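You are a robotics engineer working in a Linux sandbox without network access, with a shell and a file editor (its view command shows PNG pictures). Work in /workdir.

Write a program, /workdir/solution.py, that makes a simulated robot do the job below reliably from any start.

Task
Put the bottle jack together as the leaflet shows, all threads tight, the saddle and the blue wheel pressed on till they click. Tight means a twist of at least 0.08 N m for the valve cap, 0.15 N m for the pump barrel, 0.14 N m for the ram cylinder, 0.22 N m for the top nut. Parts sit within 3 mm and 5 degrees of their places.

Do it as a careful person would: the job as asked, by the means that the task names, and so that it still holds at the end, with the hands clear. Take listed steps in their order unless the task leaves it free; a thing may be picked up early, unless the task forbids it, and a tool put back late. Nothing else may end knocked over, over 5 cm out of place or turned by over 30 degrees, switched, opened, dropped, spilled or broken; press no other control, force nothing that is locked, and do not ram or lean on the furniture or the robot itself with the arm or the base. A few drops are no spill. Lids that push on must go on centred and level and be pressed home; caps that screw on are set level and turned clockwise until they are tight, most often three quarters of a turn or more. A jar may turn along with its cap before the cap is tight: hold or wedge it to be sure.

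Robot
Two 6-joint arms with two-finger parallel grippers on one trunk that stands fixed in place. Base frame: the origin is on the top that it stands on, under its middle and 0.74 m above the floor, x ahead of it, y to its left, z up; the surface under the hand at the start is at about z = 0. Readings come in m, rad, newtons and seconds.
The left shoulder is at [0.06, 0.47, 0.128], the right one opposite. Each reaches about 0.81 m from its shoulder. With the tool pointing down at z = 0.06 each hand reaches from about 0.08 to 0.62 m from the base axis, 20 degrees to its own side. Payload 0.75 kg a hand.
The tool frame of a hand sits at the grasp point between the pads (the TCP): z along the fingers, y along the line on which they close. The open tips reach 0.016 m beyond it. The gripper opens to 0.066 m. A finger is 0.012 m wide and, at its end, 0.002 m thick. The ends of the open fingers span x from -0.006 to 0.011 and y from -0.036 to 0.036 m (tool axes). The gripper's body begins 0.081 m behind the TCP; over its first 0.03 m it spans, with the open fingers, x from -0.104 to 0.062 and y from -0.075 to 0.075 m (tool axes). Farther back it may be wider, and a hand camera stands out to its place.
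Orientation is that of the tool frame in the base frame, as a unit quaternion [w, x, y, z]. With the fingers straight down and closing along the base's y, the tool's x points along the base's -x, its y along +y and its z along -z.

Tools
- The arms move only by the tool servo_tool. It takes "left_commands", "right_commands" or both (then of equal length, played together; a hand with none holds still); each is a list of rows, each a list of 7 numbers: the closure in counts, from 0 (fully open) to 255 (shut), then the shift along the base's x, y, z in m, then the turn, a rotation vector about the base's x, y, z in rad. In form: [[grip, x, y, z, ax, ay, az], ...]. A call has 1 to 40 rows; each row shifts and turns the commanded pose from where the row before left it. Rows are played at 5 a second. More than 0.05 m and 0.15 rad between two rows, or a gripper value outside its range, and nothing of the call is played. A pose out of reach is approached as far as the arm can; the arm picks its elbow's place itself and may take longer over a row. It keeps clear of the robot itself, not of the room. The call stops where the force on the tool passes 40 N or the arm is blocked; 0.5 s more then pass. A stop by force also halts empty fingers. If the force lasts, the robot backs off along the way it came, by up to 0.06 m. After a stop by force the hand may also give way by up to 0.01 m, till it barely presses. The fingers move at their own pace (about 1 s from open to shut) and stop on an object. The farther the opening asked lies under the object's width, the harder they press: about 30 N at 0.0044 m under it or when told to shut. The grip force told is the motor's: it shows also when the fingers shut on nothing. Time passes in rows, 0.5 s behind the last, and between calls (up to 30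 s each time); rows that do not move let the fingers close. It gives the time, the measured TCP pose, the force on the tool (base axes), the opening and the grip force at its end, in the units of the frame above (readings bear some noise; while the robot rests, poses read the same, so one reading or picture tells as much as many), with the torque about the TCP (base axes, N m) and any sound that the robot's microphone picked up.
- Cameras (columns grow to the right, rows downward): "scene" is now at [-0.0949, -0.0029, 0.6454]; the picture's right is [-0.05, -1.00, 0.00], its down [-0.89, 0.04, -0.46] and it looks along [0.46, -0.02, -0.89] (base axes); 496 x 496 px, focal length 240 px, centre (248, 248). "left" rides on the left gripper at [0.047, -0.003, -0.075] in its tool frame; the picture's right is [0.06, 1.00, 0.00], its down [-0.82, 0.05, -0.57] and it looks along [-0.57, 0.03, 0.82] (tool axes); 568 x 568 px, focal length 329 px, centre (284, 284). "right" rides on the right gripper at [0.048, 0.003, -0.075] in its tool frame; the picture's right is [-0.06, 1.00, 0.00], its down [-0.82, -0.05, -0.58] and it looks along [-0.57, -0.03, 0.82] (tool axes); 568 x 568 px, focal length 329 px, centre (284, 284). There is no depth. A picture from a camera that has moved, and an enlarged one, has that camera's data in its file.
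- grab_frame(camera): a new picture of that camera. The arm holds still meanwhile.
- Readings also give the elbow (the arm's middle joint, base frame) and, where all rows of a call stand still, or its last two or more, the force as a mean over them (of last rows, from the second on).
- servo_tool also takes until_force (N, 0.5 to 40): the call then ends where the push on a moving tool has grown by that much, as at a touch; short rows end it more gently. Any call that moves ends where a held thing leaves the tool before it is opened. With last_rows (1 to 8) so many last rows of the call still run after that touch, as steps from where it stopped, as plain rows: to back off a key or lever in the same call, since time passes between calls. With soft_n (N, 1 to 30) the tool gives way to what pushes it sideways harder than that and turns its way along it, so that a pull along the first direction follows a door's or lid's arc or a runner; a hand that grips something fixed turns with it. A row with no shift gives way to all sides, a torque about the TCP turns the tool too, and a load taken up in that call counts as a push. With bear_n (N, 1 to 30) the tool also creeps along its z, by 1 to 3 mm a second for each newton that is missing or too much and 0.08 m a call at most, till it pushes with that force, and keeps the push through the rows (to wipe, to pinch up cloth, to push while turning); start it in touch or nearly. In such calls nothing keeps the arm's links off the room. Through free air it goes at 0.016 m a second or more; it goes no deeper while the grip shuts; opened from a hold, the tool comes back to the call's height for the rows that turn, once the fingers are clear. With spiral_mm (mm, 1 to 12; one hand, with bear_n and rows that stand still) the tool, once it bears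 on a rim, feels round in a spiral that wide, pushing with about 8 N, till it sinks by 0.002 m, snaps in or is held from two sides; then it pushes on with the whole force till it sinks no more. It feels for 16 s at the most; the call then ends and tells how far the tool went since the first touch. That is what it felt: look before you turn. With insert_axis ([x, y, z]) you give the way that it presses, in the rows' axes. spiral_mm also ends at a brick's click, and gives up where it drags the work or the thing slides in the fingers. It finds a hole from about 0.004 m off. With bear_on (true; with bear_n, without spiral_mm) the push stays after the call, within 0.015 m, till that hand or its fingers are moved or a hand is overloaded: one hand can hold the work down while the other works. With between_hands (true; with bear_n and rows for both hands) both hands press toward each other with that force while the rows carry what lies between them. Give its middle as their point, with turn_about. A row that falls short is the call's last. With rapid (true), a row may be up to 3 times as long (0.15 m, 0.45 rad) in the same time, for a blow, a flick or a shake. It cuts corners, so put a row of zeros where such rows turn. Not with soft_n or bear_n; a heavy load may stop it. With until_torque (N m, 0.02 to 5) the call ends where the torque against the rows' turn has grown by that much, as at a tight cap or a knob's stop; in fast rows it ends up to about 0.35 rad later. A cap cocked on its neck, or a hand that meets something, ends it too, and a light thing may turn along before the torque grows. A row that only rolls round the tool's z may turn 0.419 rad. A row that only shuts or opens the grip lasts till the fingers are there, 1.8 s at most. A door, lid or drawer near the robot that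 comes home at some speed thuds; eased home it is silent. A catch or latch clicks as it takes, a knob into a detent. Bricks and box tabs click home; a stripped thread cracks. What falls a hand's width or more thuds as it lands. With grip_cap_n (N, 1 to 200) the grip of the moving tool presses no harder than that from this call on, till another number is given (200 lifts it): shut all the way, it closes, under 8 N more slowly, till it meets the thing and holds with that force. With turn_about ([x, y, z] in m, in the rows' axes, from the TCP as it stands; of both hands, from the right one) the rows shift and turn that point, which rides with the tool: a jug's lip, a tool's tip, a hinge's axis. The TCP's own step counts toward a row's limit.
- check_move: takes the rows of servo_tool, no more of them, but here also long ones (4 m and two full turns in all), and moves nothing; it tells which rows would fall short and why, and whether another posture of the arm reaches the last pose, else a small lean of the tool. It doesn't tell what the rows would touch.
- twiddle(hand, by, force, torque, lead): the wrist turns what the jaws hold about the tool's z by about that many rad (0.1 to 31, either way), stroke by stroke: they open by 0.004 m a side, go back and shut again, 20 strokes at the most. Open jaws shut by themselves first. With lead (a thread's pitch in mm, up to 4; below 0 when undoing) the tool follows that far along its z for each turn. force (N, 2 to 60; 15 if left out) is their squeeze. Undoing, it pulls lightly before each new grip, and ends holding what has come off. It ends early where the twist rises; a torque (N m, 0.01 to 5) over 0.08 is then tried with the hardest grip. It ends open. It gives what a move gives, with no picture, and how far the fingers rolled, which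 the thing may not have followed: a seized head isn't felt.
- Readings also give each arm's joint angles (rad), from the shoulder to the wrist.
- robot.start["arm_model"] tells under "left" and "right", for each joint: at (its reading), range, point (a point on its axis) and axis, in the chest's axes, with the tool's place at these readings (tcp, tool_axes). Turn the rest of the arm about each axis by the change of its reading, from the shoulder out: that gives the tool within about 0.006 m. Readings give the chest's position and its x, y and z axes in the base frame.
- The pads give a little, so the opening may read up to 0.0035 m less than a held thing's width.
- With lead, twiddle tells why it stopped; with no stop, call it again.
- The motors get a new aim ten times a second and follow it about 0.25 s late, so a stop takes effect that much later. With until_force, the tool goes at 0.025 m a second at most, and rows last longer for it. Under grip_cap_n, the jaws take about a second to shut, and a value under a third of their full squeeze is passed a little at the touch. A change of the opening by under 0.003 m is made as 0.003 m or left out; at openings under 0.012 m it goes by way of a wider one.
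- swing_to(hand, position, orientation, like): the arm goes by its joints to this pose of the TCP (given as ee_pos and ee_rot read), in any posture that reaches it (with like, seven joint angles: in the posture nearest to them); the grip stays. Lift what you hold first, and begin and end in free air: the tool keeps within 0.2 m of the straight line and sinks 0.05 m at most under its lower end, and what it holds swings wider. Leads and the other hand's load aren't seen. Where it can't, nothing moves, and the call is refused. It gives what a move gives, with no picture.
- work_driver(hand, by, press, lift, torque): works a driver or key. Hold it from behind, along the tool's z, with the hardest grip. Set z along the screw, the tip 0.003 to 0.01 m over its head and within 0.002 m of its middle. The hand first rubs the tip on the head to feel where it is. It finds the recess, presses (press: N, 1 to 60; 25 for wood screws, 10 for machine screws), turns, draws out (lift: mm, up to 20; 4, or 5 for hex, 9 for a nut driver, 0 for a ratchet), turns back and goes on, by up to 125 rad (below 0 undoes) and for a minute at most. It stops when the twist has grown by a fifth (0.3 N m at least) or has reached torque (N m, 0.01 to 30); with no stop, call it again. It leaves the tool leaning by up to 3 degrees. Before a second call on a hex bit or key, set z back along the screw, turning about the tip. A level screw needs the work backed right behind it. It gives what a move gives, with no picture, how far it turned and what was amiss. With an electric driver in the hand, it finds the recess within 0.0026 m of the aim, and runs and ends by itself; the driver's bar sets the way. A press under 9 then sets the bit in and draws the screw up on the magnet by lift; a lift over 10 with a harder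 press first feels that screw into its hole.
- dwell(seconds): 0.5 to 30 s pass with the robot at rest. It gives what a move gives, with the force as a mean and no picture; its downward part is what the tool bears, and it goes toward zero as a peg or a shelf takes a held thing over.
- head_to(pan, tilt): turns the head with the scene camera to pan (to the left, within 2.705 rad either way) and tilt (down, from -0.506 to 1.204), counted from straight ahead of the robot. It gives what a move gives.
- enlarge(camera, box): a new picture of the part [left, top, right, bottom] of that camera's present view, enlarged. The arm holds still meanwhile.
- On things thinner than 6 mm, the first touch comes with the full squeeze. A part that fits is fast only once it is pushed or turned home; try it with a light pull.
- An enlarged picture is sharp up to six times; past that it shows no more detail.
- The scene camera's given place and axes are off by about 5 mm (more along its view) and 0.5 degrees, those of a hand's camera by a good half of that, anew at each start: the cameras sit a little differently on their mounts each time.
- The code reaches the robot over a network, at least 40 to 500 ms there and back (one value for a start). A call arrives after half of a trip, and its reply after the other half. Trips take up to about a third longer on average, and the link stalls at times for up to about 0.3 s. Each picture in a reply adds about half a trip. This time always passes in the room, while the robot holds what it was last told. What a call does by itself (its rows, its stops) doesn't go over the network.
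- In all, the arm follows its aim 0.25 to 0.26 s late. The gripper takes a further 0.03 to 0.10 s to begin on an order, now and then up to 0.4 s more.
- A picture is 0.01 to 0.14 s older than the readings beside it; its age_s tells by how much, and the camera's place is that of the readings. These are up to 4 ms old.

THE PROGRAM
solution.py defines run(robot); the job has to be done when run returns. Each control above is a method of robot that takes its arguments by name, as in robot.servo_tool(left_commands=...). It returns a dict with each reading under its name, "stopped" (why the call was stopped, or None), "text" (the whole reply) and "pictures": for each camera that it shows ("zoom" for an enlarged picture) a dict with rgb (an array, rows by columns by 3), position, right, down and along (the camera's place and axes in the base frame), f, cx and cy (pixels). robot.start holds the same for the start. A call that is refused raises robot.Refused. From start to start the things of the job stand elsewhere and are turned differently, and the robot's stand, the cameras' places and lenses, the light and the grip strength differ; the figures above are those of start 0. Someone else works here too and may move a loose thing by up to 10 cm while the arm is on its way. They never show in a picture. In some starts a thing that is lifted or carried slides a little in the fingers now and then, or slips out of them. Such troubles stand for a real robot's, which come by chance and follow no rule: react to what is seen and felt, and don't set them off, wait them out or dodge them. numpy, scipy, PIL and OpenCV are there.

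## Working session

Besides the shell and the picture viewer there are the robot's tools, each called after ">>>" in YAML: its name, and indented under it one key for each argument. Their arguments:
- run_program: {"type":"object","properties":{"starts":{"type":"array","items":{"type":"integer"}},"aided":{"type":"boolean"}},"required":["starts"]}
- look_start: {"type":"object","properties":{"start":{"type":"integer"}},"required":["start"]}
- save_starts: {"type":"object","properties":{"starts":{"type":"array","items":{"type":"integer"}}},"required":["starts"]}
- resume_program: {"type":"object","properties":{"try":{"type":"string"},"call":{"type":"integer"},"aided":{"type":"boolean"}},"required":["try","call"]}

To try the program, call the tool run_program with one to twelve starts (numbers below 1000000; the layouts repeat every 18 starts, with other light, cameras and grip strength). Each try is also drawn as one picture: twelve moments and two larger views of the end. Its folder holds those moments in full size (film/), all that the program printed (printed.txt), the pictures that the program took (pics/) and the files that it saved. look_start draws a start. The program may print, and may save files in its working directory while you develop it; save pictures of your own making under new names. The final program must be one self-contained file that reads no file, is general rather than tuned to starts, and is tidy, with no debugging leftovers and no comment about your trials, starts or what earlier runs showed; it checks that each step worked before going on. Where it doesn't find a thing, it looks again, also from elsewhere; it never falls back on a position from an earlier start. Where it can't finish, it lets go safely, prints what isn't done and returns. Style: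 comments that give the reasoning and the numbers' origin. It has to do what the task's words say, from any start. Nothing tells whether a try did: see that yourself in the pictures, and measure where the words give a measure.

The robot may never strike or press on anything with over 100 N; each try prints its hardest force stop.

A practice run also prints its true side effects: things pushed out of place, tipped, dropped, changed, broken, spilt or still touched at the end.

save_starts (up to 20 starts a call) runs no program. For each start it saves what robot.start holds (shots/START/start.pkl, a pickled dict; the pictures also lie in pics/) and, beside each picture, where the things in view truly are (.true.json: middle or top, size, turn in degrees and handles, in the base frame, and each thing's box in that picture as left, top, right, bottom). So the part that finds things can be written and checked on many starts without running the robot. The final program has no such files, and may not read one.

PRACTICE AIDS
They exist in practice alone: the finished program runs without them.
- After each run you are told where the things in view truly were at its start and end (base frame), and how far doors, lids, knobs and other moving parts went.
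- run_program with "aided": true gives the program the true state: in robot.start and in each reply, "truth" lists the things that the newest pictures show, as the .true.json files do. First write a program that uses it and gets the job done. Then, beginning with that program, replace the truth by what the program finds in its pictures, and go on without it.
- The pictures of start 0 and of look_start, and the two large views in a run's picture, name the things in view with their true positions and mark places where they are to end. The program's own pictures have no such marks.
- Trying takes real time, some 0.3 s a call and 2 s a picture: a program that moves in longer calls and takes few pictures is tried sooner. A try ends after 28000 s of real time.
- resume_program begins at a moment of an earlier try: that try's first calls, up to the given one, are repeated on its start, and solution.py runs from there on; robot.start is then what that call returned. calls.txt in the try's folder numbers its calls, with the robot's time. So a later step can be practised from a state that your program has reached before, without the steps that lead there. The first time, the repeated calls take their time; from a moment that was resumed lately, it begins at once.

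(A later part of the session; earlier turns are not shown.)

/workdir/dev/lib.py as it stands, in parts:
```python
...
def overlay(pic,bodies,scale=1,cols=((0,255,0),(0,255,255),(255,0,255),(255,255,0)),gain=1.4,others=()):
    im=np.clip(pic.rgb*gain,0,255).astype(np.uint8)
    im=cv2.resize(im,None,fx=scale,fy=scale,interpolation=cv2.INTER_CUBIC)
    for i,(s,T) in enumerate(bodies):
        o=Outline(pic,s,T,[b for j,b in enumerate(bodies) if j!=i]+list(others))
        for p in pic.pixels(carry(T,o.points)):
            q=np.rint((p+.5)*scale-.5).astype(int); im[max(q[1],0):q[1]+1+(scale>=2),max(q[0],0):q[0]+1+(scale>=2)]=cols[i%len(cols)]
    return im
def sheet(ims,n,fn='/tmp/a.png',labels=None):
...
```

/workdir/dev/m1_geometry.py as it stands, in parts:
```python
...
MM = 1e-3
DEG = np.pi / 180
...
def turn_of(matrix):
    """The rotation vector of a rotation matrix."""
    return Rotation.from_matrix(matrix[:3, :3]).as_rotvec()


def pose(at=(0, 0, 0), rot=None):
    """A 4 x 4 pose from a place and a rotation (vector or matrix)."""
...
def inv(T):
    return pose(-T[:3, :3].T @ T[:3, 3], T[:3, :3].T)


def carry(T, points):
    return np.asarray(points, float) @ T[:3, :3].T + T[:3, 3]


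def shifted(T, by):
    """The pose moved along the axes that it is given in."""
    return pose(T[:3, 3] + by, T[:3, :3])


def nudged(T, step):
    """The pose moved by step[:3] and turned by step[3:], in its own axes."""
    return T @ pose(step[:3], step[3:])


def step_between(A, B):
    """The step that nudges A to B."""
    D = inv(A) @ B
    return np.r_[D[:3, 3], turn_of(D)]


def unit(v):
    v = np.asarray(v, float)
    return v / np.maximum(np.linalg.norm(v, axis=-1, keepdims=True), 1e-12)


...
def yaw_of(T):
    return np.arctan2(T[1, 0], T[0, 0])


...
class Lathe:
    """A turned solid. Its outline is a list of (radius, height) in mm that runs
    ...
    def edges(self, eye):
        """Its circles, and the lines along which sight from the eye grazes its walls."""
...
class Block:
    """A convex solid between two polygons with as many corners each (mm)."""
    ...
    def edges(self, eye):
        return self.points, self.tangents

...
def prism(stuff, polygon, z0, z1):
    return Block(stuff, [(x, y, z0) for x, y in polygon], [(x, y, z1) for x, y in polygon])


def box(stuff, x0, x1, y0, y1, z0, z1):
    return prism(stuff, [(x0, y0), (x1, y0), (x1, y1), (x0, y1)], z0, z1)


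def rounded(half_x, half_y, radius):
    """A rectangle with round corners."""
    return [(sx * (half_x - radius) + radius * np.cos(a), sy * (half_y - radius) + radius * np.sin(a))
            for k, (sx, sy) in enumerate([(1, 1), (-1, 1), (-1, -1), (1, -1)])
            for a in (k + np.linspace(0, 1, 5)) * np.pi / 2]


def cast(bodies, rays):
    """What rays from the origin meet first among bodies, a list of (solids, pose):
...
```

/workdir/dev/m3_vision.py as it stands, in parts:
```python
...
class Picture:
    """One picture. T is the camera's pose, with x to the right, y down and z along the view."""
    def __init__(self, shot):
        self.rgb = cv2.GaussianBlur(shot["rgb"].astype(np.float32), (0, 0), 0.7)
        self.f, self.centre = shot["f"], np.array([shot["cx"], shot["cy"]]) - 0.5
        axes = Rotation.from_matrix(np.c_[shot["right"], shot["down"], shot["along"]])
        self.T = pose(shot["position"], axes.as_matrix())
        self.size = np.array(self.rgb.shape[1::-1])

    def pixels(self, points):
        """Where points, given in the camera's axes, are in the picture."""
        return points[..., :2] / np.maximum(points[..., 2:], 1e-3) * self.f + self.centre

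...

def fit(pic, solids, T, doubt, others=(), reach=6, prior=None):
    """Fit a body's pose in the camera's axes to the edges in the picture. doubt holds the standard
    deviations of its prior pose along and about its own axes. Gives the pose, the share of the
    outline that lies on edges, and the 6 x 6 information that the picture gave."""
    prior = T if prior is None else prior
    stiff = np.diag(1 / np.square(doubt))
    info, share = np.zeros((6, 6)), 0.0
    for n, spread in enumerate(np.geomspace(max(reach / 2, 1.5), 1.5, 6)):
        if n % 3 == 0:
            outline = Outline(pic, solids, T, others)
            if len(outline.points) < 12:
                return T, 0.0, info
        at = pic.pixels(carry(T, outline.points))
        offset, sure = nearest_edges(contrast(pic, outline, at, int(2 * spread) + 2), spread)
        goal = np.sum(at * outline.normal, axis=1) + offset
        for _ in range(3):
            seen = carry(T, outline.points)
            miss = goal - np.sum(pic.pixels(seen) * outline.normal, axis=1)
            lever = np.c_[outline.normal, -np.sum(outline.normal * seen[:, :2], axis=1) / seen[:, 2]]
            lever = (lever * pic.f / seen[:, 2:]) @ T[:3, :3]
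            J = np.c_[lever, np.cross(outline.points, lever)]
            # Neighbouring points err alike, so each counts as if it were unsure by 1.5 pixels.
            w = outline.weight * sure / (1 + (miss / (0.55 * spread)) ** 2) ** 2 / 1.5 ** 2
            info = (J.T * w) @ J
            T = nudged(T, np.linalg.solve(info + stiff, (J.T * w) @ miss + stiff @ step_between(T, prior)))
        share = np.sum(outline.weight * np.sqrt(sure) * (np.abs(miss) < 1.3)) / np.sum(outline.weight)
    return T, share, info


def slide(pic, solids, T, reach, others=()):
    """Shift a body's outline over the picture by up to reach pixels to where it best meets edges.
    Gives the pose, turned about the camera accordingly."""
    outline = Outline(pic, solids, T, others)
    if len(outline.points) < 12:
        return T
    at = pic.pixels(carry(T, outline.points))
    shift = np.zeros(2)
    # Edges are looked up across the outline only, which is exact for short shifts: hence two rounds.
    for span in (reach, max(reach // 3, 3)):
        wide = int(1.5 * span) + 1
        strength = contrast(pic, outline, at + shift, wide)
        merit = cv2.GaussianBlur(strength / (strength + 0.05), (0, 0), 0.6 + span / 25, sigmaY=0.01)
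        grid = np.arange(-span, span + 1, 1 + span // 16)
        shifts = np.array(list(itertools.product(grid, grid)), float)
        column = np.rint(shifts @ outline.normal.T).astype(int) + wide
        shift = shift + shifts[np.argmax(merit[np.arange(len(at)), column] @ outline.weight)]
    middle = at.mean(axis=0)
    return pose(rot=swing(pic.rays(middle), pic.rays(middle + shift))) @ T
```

View /tmp/a.png

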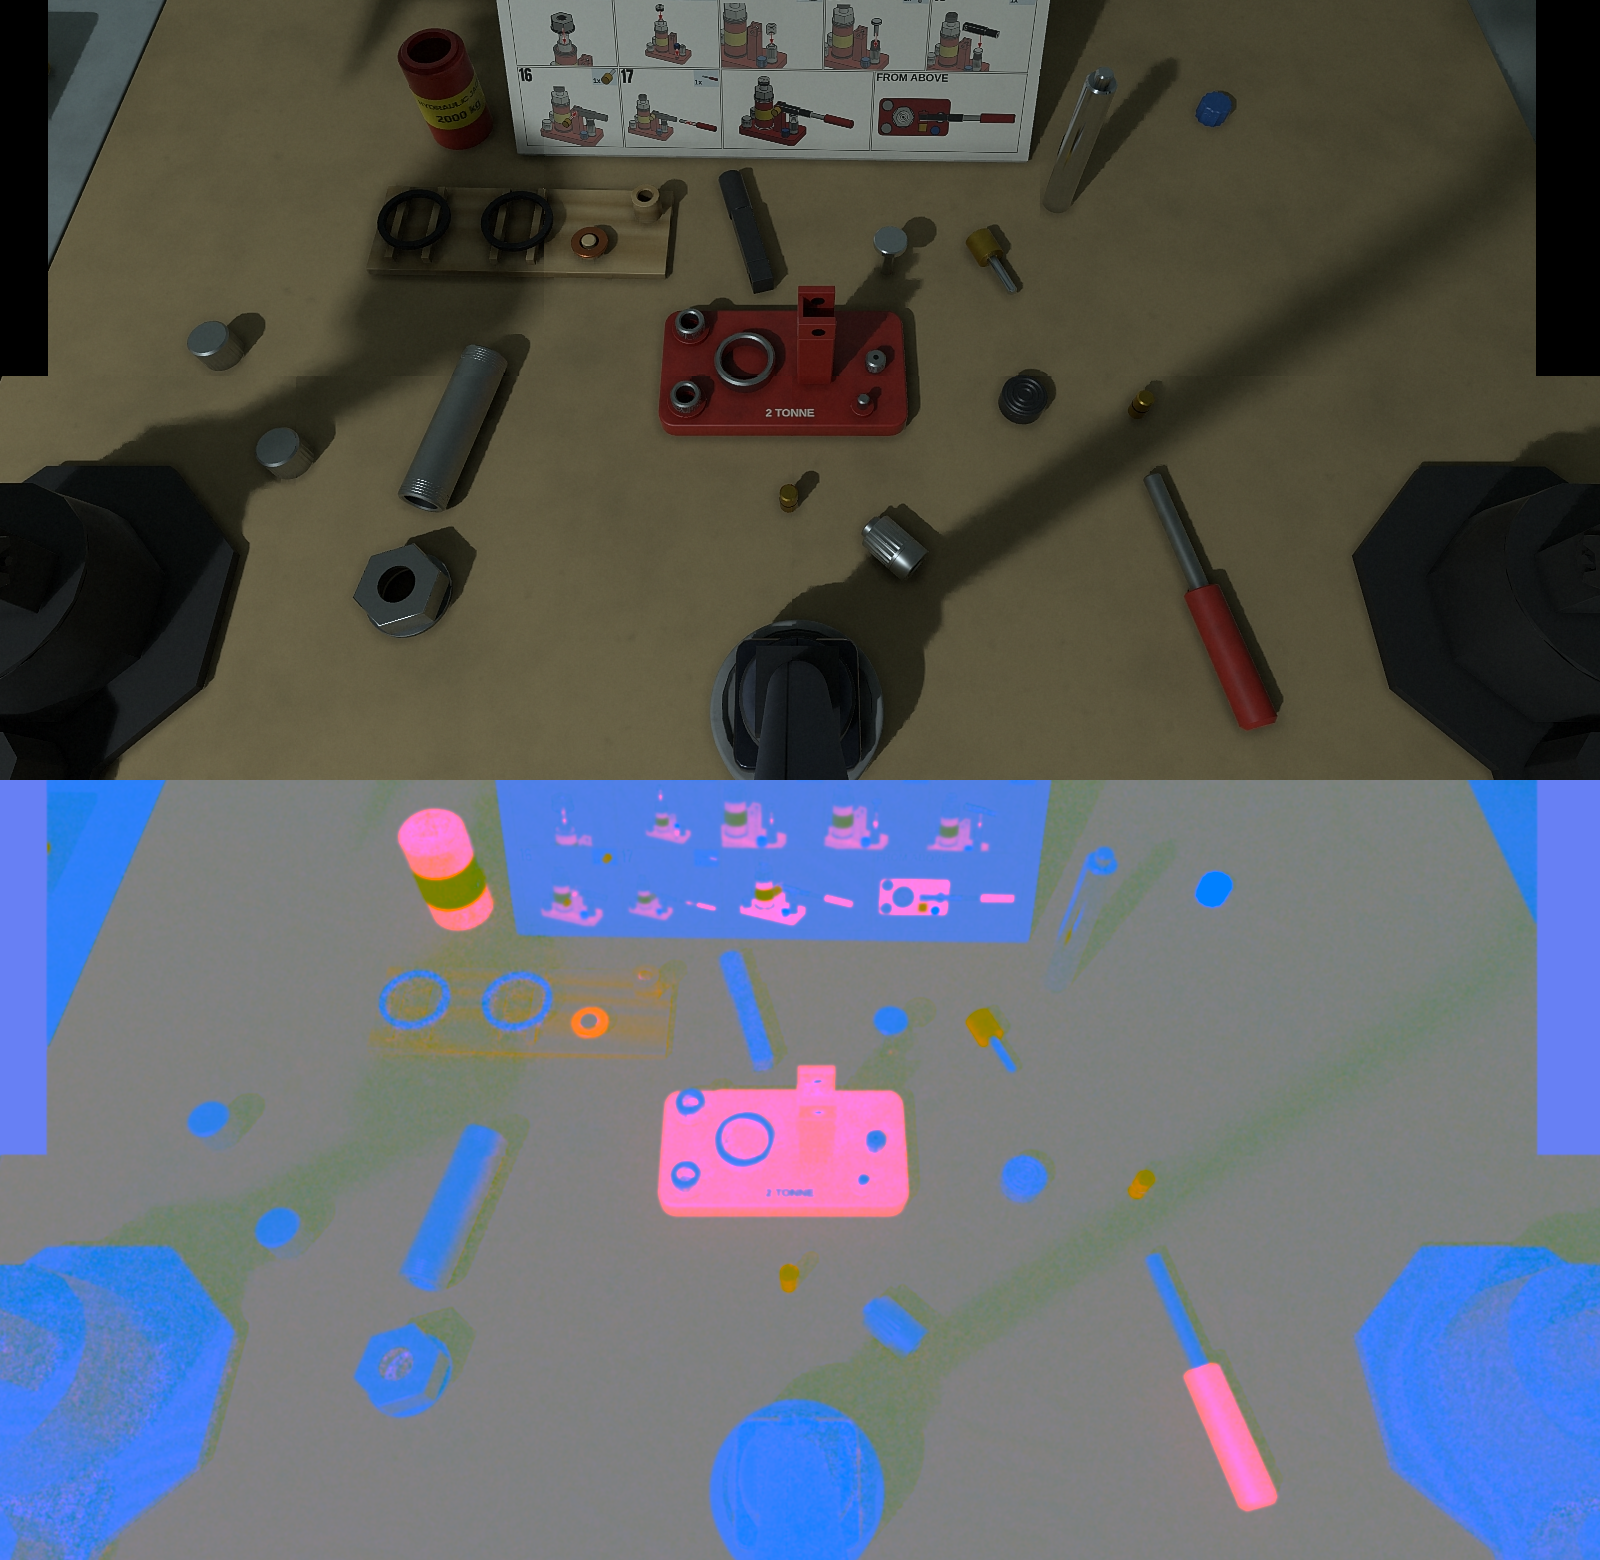

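```bash
cd /workdir/dev; cat > m2_parts.py <<'EOF'


# ---------------------------------------------------------------- the parts
# All sizes are in mm, measured in enlarged camera pictures. A round part has its own z along its
# axis, pointing away from the place that it goes into, and its origin in the end that goes first.

TABLE, RED, STEEL, BLACK, BRASS, BLUE, COPPER, PAPER, FINGER = range(9)

PLATE = 17.0
PORTS = [(-67, 29), (-67, -29)]
RING, STUD, WHEEL_STUD = (-27, 0), (65, 0), (55, -33)
PIVOT = (23, 0, 92)
FORK = 14.4   # half the outer width of the fork


def rod(stuff, radius, z0, z1, chamfer=0.0, at=(0, 0, 0), rot=None):
    top = [(radius, z1 - chamfer), (radius - chamfer, z1)] if chamfer else [(radius, z1)]
    return Lathe(stuff, [(0, z0), (radius, z0), *top, (0, z1)], at, rot)


def tube(stuff, inner, outer, z0, z1, at=(0, 0, 0)):
    return Lathe(stuff, [(inner, z0), (outer, z0), (outer, z1), (inner, z1), (inner, z0)], at)


def spot(radius, at, rot=None):
    """A hole, drawn as a dark disc."""
    return Lathe(BLACK, [(radius, 0.05), (0, 0.05)], at, rot)


def base_solids():
    edge, top = rounded(86.7, 46.7, 11.7), rounded(85.7, 45.7, 10.7)
    solids = [prism(RED, edge, 0, PLATE - 1),
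              Block(RED, [(*p, PLATE - 1) for p in edge], [(*p, PLATE) for p in top]),
              box(RED, 10.4, 33.6, -FORK, FORK, PLATE, 81.1), box(RED, 10.4, 12, -9.1, 9.1, 81.1, 96.4),
              tube(STEEL, 16.45, 21.5, PLATE, 28.2, (*RING, 0)),
              rod(STEEL, 6.9, PLATE, 29.8, at=(*STUD, 0)), spot(1.8, (*STUD, 29.8)),
              rod(RED, 8, PLATE, 21.3, at=(*WHEEL_STUD, 0)), rod(STEEL, 4, 21.3, 31.7, at=(*WHEEL_STUD, 0))]
    for side, port in zip((1, -1), PORTS):
        solids += [rod(RED, 12.9, PLATE, 22.1, at=(*port, 0)), tube(STEEL, 6.3, 10.35, 22.1, 30.7, (*port, 0)),
                   box(RED, 10.4, 33.6, *sorted((side * 9.1, side * FORK)), 81.1, 100.7),
                   spot(4.2, (PIVOT[0], side * FORK, PIVOT[2]), -side * X * np.pi / 2),
                   spot(4.2, (PIVOT[0], side * 9.1, PIVOT[2]), side * X * np.pi / 2)]
    return solids


def polygon(n, radius):
    return [(radius * np.cos(a), radius * np.sin(a)) for a in np.arange(n) * 2 * np.pi / n]


def shapes(d):
    g = type("g", (), d)
    return {
        "base": base_solids(),
        "valve": [rod(BRASS, g.v_r, 0, g.v_b0), rod(BLACK, g.v_ro, g.v_b0, g.v_b1), rod(BRASS, g.v_r, g.v_b1, g.v_h, g.v_c)],
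        "cap": [Lathe(STEEL, [(0, 21), (10.6, 21), (10.6, 0), (g.c_r, 0), (g.c_r, g.c_h - g.c_c), (g.c_r - g.c_c, g.c_h), (0, g.c_h)])],
        "washer": [tube(COPPER, g.w_i, g.w_r, 0, g.w_h)],
        "barrel": [Lathe(STEEL, [(7, 0), (g.b_r, 0), (g.b_r, g.b_h), (g.b_s, g.b_h), (g.b_s, g.b_t), (g.b_i, g.b_t), (g.b_i, 13), (7, 13), (7, 0)])],
        "seal": [tube(BLACK, g.s_i, g.s_r, 0, g.s_h)],
        "cylinder": [tube(STEEL, g.y_i, g.y_r, 0, g.y_h)],
        "ram": [rod(STEEL, g.r_r, 0, g.r_h, g.r_c), rod(STEEL, g.r_s, g.r_h, g.r_t, g.r_c2)],
        "tank": [tube(RED, 22, g.t_r, 0, g.t_l0), tube(BRASS, 22, g.t_r, g.t_l0, g.t_l1), tube(RED, 22, g.t_r, g.t_l1, g.t_h - 3),
                 Lathe(RED, [(g.t_i, g.t_h - 3), (g.t_r, g.t_h - 3), (g.t_r, g.t_h), (g.t_s, g.t_h), (g.t_s, g.t_t), (g.t_i, g.t_t), (g.t_i, g.t_h - 3)])],
        "nut": [tube(STEEL, 16, g.n_f, 0, g.n_fh), prism(STEEL, polygon(6, g.n_r), g.n_fh, g.n_h), spot(g.n_i, (0, 0, g.n_h))],
        "wheel": [rod(BLUE, g.e_r, 0, g.e_h)],
        "saddle": [rod(BLACK, g.a_r, 0, g.a_h, g.a_c)],
        "spring": [tube(BLACK, g.g_i, g.g_r, 0, g.g_h)],
        "plunger": [rod(STEEL, g.p_s, 0, g.p_u), rod(STEEL, g.p_r, g.p_u, g.p_h, g.p_c)],
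        "lever": [box(BLACK, -g.l_u, g.l_u, -g.l_w, g.l_w, 0, g.l_a), rod(BLACK, g.l_r, g.l_a, g.l_h),
                  Lathe(TABLE, [(g.l_i, 0.05), (0, 0.05)], (0, 0, g.l_h)),
                  *(Lathe(TABLE, [(g.l_e, 0.05), (0, 0.05)], (0, s * g.l_w, g.l_p), -s * X * np.pi / 2) for s in (1, -1))],
        "pin": [rod(STEEL, g.i_s, 0, g.i_u), rod(BRASS, g.i_r, g.i_u, g.i_h)],
        "handle": [rod(STEEL, g.h_s, 0, g.h_u), rod(RED, g.h_r, g.h_u, g.h_h, g.h_c)],
        "leaflet": [Block(PAPER, [(0, -180, 0), (3, -180, 0), (3, 180, 0), (0, 180, 0)],
                          [(g.f_x, -180, g.f_z), (g.f_x + 3, -180, g.f_z), (g.f_x + 3, 180, g.f_z), (g.f_x, 180, g.f_z)])],
    }


DIM = dict(v_r=5.7, v_ro=5.9, v_b0=11.2, v_b1=12.8, v_h=24, v_c=1, c_r=14, c_h=25, c_c=1.3, w_i=7.4, w_r=13.4, w_h=2.4,
           b_r=12.4, b_h=36, b_s=7.5, b_t=41, b_i=4.8, s_i=21.8, s_r=26.5, s_h=5, y_i=11.6, y_r=15.4, y_h=115,
           r_r=11, r_h=136, r_c=1, r_s=5.5, r_t=146, r_c2=1, t_r=24.5, t_l0=25, t_l1=58, t_h=86, t_s=21.5, t_t=90, t_i=16.3,
           n_f=26.5, n_fh=3, n_r=26.6, n_h=26, n_i=11.6, e_r=11.5, e_h=18, a_r=15, a_h=16, a_c=1, g_i=8.8, g_r=11, g_h=20,
           p_s=4.5, p_u=37, p_r=12.5, p_h=42, p_c=1, l_u=9, l_w=8, l_a=70, l_r=9.4, l_h=107, l_i=6.5, l_e=4.2, l_p=9,
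           i_s=3.7, i_u=34, i_r=9.5, i_h=56, h_s=6, h_u=85, h_r=10.5, h_h=165, h_c=1, f_x=70, f_z=260)
SHAPE = shapes(DIM)


def lying(length, radius, other=None):
    """How a round part lies, with its middle over the origin and its z along x. With other, it
    rests on that radius at its own origin and on the first one at its far end."""
    other = radius if other is None else other
    slope = np.arctan2(radius - other, length)
    return pose((-length / 2 * MM, 0, other * MM), Y * (np.pi / 2 - slope))


def standing(height=0.0):
    return pose((0, 0, height * MM))


def overturned(length):
    return pose((0, 0, length * MM), X * np.pi)


# The ways in which each kind rests, each with the turn after which it looks the same (0: any).
# The first is how it is laid out for the job; the others occur after a fall.
FULL, HALF = 2 * np.pi, np.pi
RESTS = {
    "base": [(standing(), FULL)],
    "valve": [(standing(), 0), (lying(24, 5.8), HALF)],
    "cap": [(standing(), 0), (lying(25, 14), FULL), (overturned(25), 0)],
    "washer": [(standing(16), 0), (standing(), 0)],
    "barrel": [(lying(41, 12.4), FULL), (standing(), 0), (overturned(41), 0)],
    "seal": [(standing(16), 0), (standing(), 0)],
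    "cylinder": [(lying(115, 15.4), HALF), (standing(), 0)],
    "ram": [(standing(), 0), (lying(146, 11), FULL)],
    "tank": [(standing(), 0), (lying(90, 24.5), FULL), (overturned(90), 0)],
    "nut": [(standing(), FULL / 6), (overturned(26), FULL / 6)],
    "wheel": [(standing(), 0), (lying(18, 11.5), FULL), (overturned(18), 0)],
    "saddle": [(standing(), 0), (lying(16, 15), FULL), (overturned(16), 0)],
    "spring": [(standing(), 0), (lying(20, 11), HALF)],
    "plunger": [(standing(), 0), (lying(37, 12.5, 4.5), FULL), (overturned(42), 0)],
    "lever": [(lying(107, 9.4), FULL)],
    "pin": [(lying(56, 9.5), FULL), (overturned(56), 0)],
    "handle": [(lying(165, 10.5), FULL)],
}
COUNT = {kind: 2 if kind in ("valve", "cap", "seal") else 1 for kind in RESTS}


def finger_solids(width):
    """Both fingers in the tool's axes. Each row: z, back and front x, inner and outer y from the
    half opening. The inner faces draw apart behind the tips, so the fingers pinch with their ends."""
    sections = [(16.6, -1.7, 8.4, 0, 1.3), (-30, -18, 17.5, 4.5, 22.5), (-44, -25, 27, 5.9, 27),
                (-52, -27, 28.5, 6.7, 28), (-75, -21, 21, 7, 28)]
    solids = []
    for side in (1, -1):
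        rings = [[(x, side * (width / 2 / MM + y), z) for x, y in ((x0, y0), (x1, y0), (x1, y1), (x0, y1))]
                 for z, x0, x1, y0, y1 in sections]
        solids += [Block(FINGER, a, b) for a, b in zip(rings, rings[1:])]
    return solids
EOF
cat > m4_find.py <<'EOF'


# ---------------------------------------------------------------- finding things by colour

GREY, MIRROR, HIDDEN = STEEL, 9, 10   # what a pixel is to look like, beside the stuffs above
MAIN_HUE = {"base": RED, "tank": RED, "handle": RED, "valve": BRASS, "pin": BRASS, "washer": COPPER,
            "wheel": BLUE}


def hues(pic):
    """Each pixel's class by its hue against the table's. Shadows shift the two logarithms by under
    0.1; grey things lie 0.3 toward blue, brass 0.5 from it, and red paint 0.8 toward red."""
    if pic.hues is None:
        rgb = cv2.GaussianBlur(pic.rgb, (0, 0), 0.8) + 6
        red, blue = np.log(rgb[..., 0] / rgb[..., 1]), np.log(rgb[..., 2] / rgb[..., 1])
        r, b, lit = red[::3, ::3], blue[::3, ::3], rgb[::3, ::3, 1] > 35
        tan = lit & (r > -0.05) & (r < 0.45) & (b < -0.12) & (b > -0.85) & (r - b > 0.22)
        if tan.sum() > 200:
            red, blue = red - np.median(r[tan]), blue - np.median(b[tan])
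        label = np.full(red.shape, TABLE, np.uint8)
        label[blue - 0.5 * red > 0.17] = GREY
        label[blue < -0.3] = BRASS
        label[(red > 0.25) & (blue < 0.05 - 0.15 * red) & (red > -0.8 * blue)] = COPPER
        label[(red > 0.4) & (blue >= 0.05 - 0.15 * red)] = RED
        label[blue - red > 1.0] = BLUE
        pic.hues = label
    return pic.hues


def looks(pic, stuff, rays, normal):
    """The class that a surface shows. Bright steel shows the grey room only where it mirrors
    something above the horizon; elsewhere it takes on the colour of what lies around it."""
    rising = (rays - 2 * np.sum(rays * normal, axis=1)[:, None] * normal) @ pic.T[2, :3] > 0.1
    look = np.where(np.isin(stuff, (BLACK, PAPER, FINGER)), GREY, stuff)
    return np.where((stuff == STEEL) & ~rising, MIRROR, look)


class Stencil:
    """The classes that a body should show, on every step-th pixel of a box around it."""

    def __init__(self, pic, solids, T, others=()):
        seen = carry(T, np.vstack([s.points[::3] for s in solids]))
        at = pic.pixels(seen)
        self.step = max(1, int(np.sqrt(np.prod(np.ptp(at, axis=0))) / 28))
        rim = max(2, int(3 * MM * pic.f / seen[:, 2].mean() / self.step))
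        self.corner = np.maximum(at.min(axis=0) // self.step - rim - 1, -40).astype(int)
        end = np.minimum(at.max(axis=0) // self.step + rim + 2, pic.size // self.step + 40).astype(int)
        end = np.maximum(end, self.corner + 1)
        grid = np.stack(np.meshgrid(*map(np.arange, self.corner, end)), axis=-1) * self.step
        rays = pic.rays(grid.reshape(-1, 2))
        _, owner, stuff, normal = cast([(solids, T), *others], rays)
        self.look = np.where(owner > 0, HIDDEN, looks(pic, stuff, rays, normal)).reshape(grid.shape[:2])
        self.body = (owner == 0).reshape(grid.shape[:2])
        grown = cv2.dilate(self.body.astype(np.uint8), np.ones((2 * rim + 1,) * 2, np.uint8)) > 0
        self.rim = grown & (owner < 0).reshape(grid.shape[:2])

    def scores(self, label, reach):
        """For each shift within reach steps: the share of the body that shows its colour, less the
        share of its surroundings that shows one of its colours too."""
        small = label[::self.step, ::self.step]
        pad = reach + 42
        small = cv2.copyMakeBorder(small, pad, pad, pad, pad, cv2.BORDER_CONSTANT, value=HIDDEN)
        (x, y), (h, w) = self.corner + pad - reach, self.look.shape
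        window = small[y:y + h + 2 * reach, x:x + w + 2 * reach]
        sure = self.body & (self.look != MIRROR) & (self.look != TABLE)
        total = np.zeros((2 * reach + 1,) * 2, np.float32)
        if sure.sum() < 8 or window.shape != (h + 2 * reach, w + 2 * reach):
            return total
        for hue in np.unique(self.look[sure]):
            share = np.mean(self.look[sure] == hue)
            weight = (sure & (self.look == hue)) / sure.sum() - min(1, 3 * share) * self.rim / max(self.rim.sum(), 1)
            total += cv2.matchTemplate((window == hue).astype(np.float32), weight.astype(np.float32), cv2.TM_CCORR)
        return total


def on_plane(pic, pixel, height):
    """The place at that height which a pixel shows."""
    ray = pic.rays(pixel) @ pic.T[:3, :3].T
    return pic.T[:3, 3] + ray * (height - pic.T[2, 3]) / np.minimum(ray[..., 2:], -0.05)


def middle(solids):
    points = np.vstack([s.points for s in solids])
    return (points.min(axis=0) + points.max(axis=0)) / 2


def match(pic, solids, T, reach, others=()):
    """Slide a body over the table, by up to reach pixels, to where its colours are. Gives the
    score and the pose; T is in the base frame."""
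    stencil = Stencil(pic, solids, inv(pic.T) @ T, others)
    steps = int(reach / stencil.step) + 1
    scores = stencil.scores(hues(pic), steps)
    row, column = np.unravel_index(scores.argmax(), scores.shape)
    centre = carry(T, middle(solids))
    pixel = pic.pixels(carry(inv(pic.T), centre)) + (np.array([column, row]) - steps) * stencil.step
    return scores[row, column], shifted(T, on_plane(pic, pixel, centre[2]) - centre)


def settle(pic, solids, T, others=(), reach=4, slack=0.3 * MM):
    """Fit a body that rests on the table to the picture's edges. Gives its pose, which still
    rests as it did, and a score of up to 1 from its colours and edges."""
    centre = carry(T, middle(solids))
    frame = pose(centre)
    doubt = [5 * MM, 5 * MM, slack, 0.002, 0.002, 0.1]
    found, share, _ = fit(pic, solids, inv(pic.T) @ T, doubt, others, reach, axes=inv(T) @ frame)
    colour = Stencil(pic, solids, found, others).scores(hues(pic), 0)[0, 0]
    moved = pic.T @ found @ inv(T) @ frame
    level = pose([*moved[:2, 3], centre[2]], Z * yaw_of(moved)) @ inv(frame) @ T
    return level, (colour + min(share / 0.75, 1)) / 2


def patches(pic, hue, free):
    """The patches of one class where free allows, as (middle pixel, half size in pixels, area in m^2)."""
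    mask = cv2.morphologyEx(((hues(pic) == hue) & free).astype(np.uint8), cv2.MORPH_OPEN, np.ones((2, 2)))
    mask = cv2.morphologyEx(mask, cv2.MORPH_CLOSE, np.ones((5, 5)))
    _, _, stats, centres = cv2.connectedComponentsWithStats(mask)
    found = []
    for (x, y, w, h, area), centre in zip(stats[1:], centres[1:]):
        scale = np.linalg.norm(on_plane(pic, centre, 0.015) - pic.T[:3, 3]) / pic.f
        if area * scale ** 2 > 50 * MM ** 2:
            found.append((centre, max(w, h) / 2, area * scale ** 2))
    return found


def sightings(pic, kind, rests, free, others=()):
    """Where a thing of that kind could be in the picture, as a list of (score, pose)."""
    solids, hue = SHAPE[kind], MAIN_HUE.get(kind, GREY)
    found = []
    for pixel, half, area in patches(pic, hue, free):
        for rest, period in rests:
            marked = [s for s in solids if s.stuff == hue] or solids
            centre = carry(rest, middle(marked))
            if hue == GREY and rest[2, 2] > 0.9:
                centre[2] = carry(rest, 2 * middle(solids) * Z)[2]
            length = np.ptp(carry(rest, np.vstack([s.points for s in solids]))[:, :2], axis=0).max()
            trials = []
            for yaw in np.arange(0, period, max(6 * DEG, min(20 * DEG, 0.018 / length))) if period else [0]:
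                T = pose(on_plane(pic, pixel, centre[2]), Z * yaw) @ pose(-centre) @ rest
                if not trials:
                    shown = Stencil(pic, solids, inv(pic.T) @ T)
                    scale = np.linalg.norm(carry(T, middle(marked)) - pic.T[:3, 3]) / pic.f * shown.step
                    if area < 0.3 * np.sum(shown.look == hue) * scale ** 2:
                        break
                trials.append(match(pic, solids, T, half + 4))
            trials.sort(key=lambda trial: -trial[0])
            kept = []
            for score, T in trials:
                if score > max(0.35, trials[0][0] - 0.15) and all(np.linalg.norm(turn_of(inv(T) @ K)) > 0.5 for K in kept):
                    kept.append(T)
            for T in kept[:3]:
                T = match(pic, solids, T, 4)[1]
                T, score = settle(pic, solids, T, others, reach=8)
                found.append((score, T))
    return sorted(found, key=lambda sighting: -sighting[0])
EOF
python3 - <<'EOF'
import re
s=open('/workdir/dev/m3_vision.py').read()
s=s.replace("        self.size = np.array(self.rgb.shape[1::-1])\n","        self.size = np.array(self.rgb.shape[1::-1])\n        self.hues = None\n")
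s=s.replace("def fit(pic, solids, T, doubt, others=(), reach=6, prior=None):","def fit(pic, solids, T, doubt, others=(), reach=6, prior=None, axes=np.eye(4)):")
s=s.replace('''along and about its own axes. Gives the pose, the share of the
    outline that lies on edges, and the 6 x 6 information that the picture gave."""
    prior = T if prior is None else prior
    stiff = np.diag(1 / np.square(doubt))
''','''along and about axes, a frame given in its own. Gives the pose, the
    share of the outline that lies on edges, and the 6 x 6 information that the picture gave."""
    prior = T if prior is None else prior
    change = step_map(axes)
    stiff = change.T @ np.diag(1 / np.square(doubt)) @ change
''')
s=s[:s.index('\n\ndef slide(')]+'''

def mosaic(shots):
    """One picture from enlarged parts of the same view."""
    cx, cy = max(s["cx"] for s in shots), max(s["cy"] for s in shots)
    corners = [(round(cx - s["cx"]), round(cy - s["cy"])) for s in shots]
    h, w = shots[0]["rgb"].shape[:2]
    rgb = np.zeros((max(y for _, y in corners) + h, max(x for x, _ in corners) + w, 3), np.uint8)
    for (x, y), shot in zip(corners, shots):
        rgb[y:y + h, x:x + w] = shot["rgb"]
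    return Picture({**shots[0], "rgb": rgb, "cx": cx, "cy": cy})
'''
open('/workdir/dev/m3_vision.py','w').write(s)
s=open('/workdir/dev/m1_geometry.py').read()
s=s.replace('''def unit(v):''','''def step_map(frame):
    """The matrix that turns a small step of a body into the step of a frame fixed in it."""
    back = frame[:3, :3].T
    return np.block([[back, back @ np.cross(np.eye(3), frame[:3, 3]).T], [np.zeros((3, 3)), back]])


def unit(v):''')
open('/workdir/dev/m1_geometry.py','w').write(s)
EOF
cat > t_find.py <<'EOF'
from lib import *
F=pose((.01,.02,.03),(.3,.2,.1)); st=np.random.randn(6)*1e-5; print(step_between(F,nudged(np.eye(4),st)@F)/(step_map(F)@st))
d=pickle.load(open(f'../runs/009_start7/log.pkl','rb'))
pic=mosaic(d['tiles'])
print('leaflet',on_plane(pic,np.array([[717,272.],[1229,280]]),0))
g=np.stack(np.meshgrid(np.arange(pic.size[0]),np.arange(pic.size[1])),-1)
P=on_plane(pic,g,0)
free=(P[...,0]>-0.05)&(P[...,0]<0.6)&(abs(P[...,1])<0.55)&(np.hypot(P[...,0]-.04,abs(P[...,1])-.47)>.13)&(np.hypot(P[...,0],P[...,1])>.06)
free[:275,700:1250]=False
B=[]
for kind in RESTS:
    t=time.time(); f=sightings(pic,kind,RESTS[kind][:1],free)
    print(kind,round(time.time()-t,1),[(round(float(s),2),carry(T,middle(SHAPE[kind]))[:2].round(3).tolist()) for s,T in f[:4]])
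    B+=[(SHAPE[kind],inv(pic.T)@T) for s,T in f[:COUNT[kind]]]
sheet([overlay(pic,B,gain=2)[120:900,200:1800]],1)
EOF
export OMP_NUM_THREADS=1 OPENBLAS_NUM_THREADS=1; python3 t_find.py
```

```text
[1. 1. 1. 1. 1. 1.]
leaflet [[ 0.46  0.23  0.  ]
 [ 0.45 -0.2   0.  ]]
base 0.4 [(0.9, [0.246, 0.007])]
valve 0.1 [(0.94, [0.218, -0.247]), (0.87, [0.147, 0.003]), (0.48, [0.491, 0.307])]
cap 0.4 [(0.94, [0.179, 0.351]), (0.94, [0.264, 0.423]), (0.84, [0.222, -0.164]), (0.81, [0.351, -0.075])]
washer 0.0 [(0.9, [0.354, 0.157])]
barrel 2.0 [(0.9, [0.115, -0.066]), (0.8, [0.113, -0.067]), (0.69, [0.339, 0.027]), (0.69, [0.403, 0.045])]
seal 0.1 [(0.75, [0.374, 0.216]), (0.72, [0.375, 0.297]), (0.41, [0.08, 0.244]), (0.35, [0.253, 0.04])]
cylinder 0.6 [(0.98, [0.198, 0.236]), (0.62, [0.359, 0.034]), (0.59, [0.359, 0.034]), (0.5, [0.451, -0.135])]
ram 0.4 [(0.89, [0.406, -0.215]), (0.75, [0.272, -0.062]), (0.74, [0.272, -0.062]), (0.71, [0.167, -0.135])]
tank 0.1 [(0.89, [0.486, 0.282])]
nut 0.4 [(0.82, [0.085, 0.25]), (0.8, [0.085, 0.25]), (0.43, [0.169, 0.244]), (0.42, [0.167, 0.242])]
wheel 0.0 [(0.96, [0.499, -0.359])]
saddle 0.2 [(0.79, [0.224, -0.164]), (0.59, [0.119, -0.06]), (0.56, [0.414, 0.045]), (0.55, [0.19, 0.364])]
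spring 0.2 [(0.58, [0.284, 0.076]), (0.55, [0.412, 0.048]), (0.55, [0.226, -0.161]), (0.51, [0.228, 0.077])]
plunger 0.4 [(0.89, [0.34, -0.073]), (0.89, [0.34, -0.073]), (0.76, [0.256, 0.412]), (0.7, [0.112, -0.057])]
lever 1.4 [(0.93, [0.372, 0.037]), (0.93, [0.372, 0.037]), (0.77, [0.371, 0.037]), (0.74, [0.371, 0.037])]
pin 0.4 [(0.89, [0.339, -0.156]), (0.6, [0.37, -0.142]), (0.53, [0.52, 0.275]), (0.45, [0.48, 0.293])]
handle 0.7 [(0.81, [0.083, -0.264]), (0.4, [0.207, -0.083]), (0.39, [0.206, 0.095]), (0.37, [0.29, -0.07])]
```

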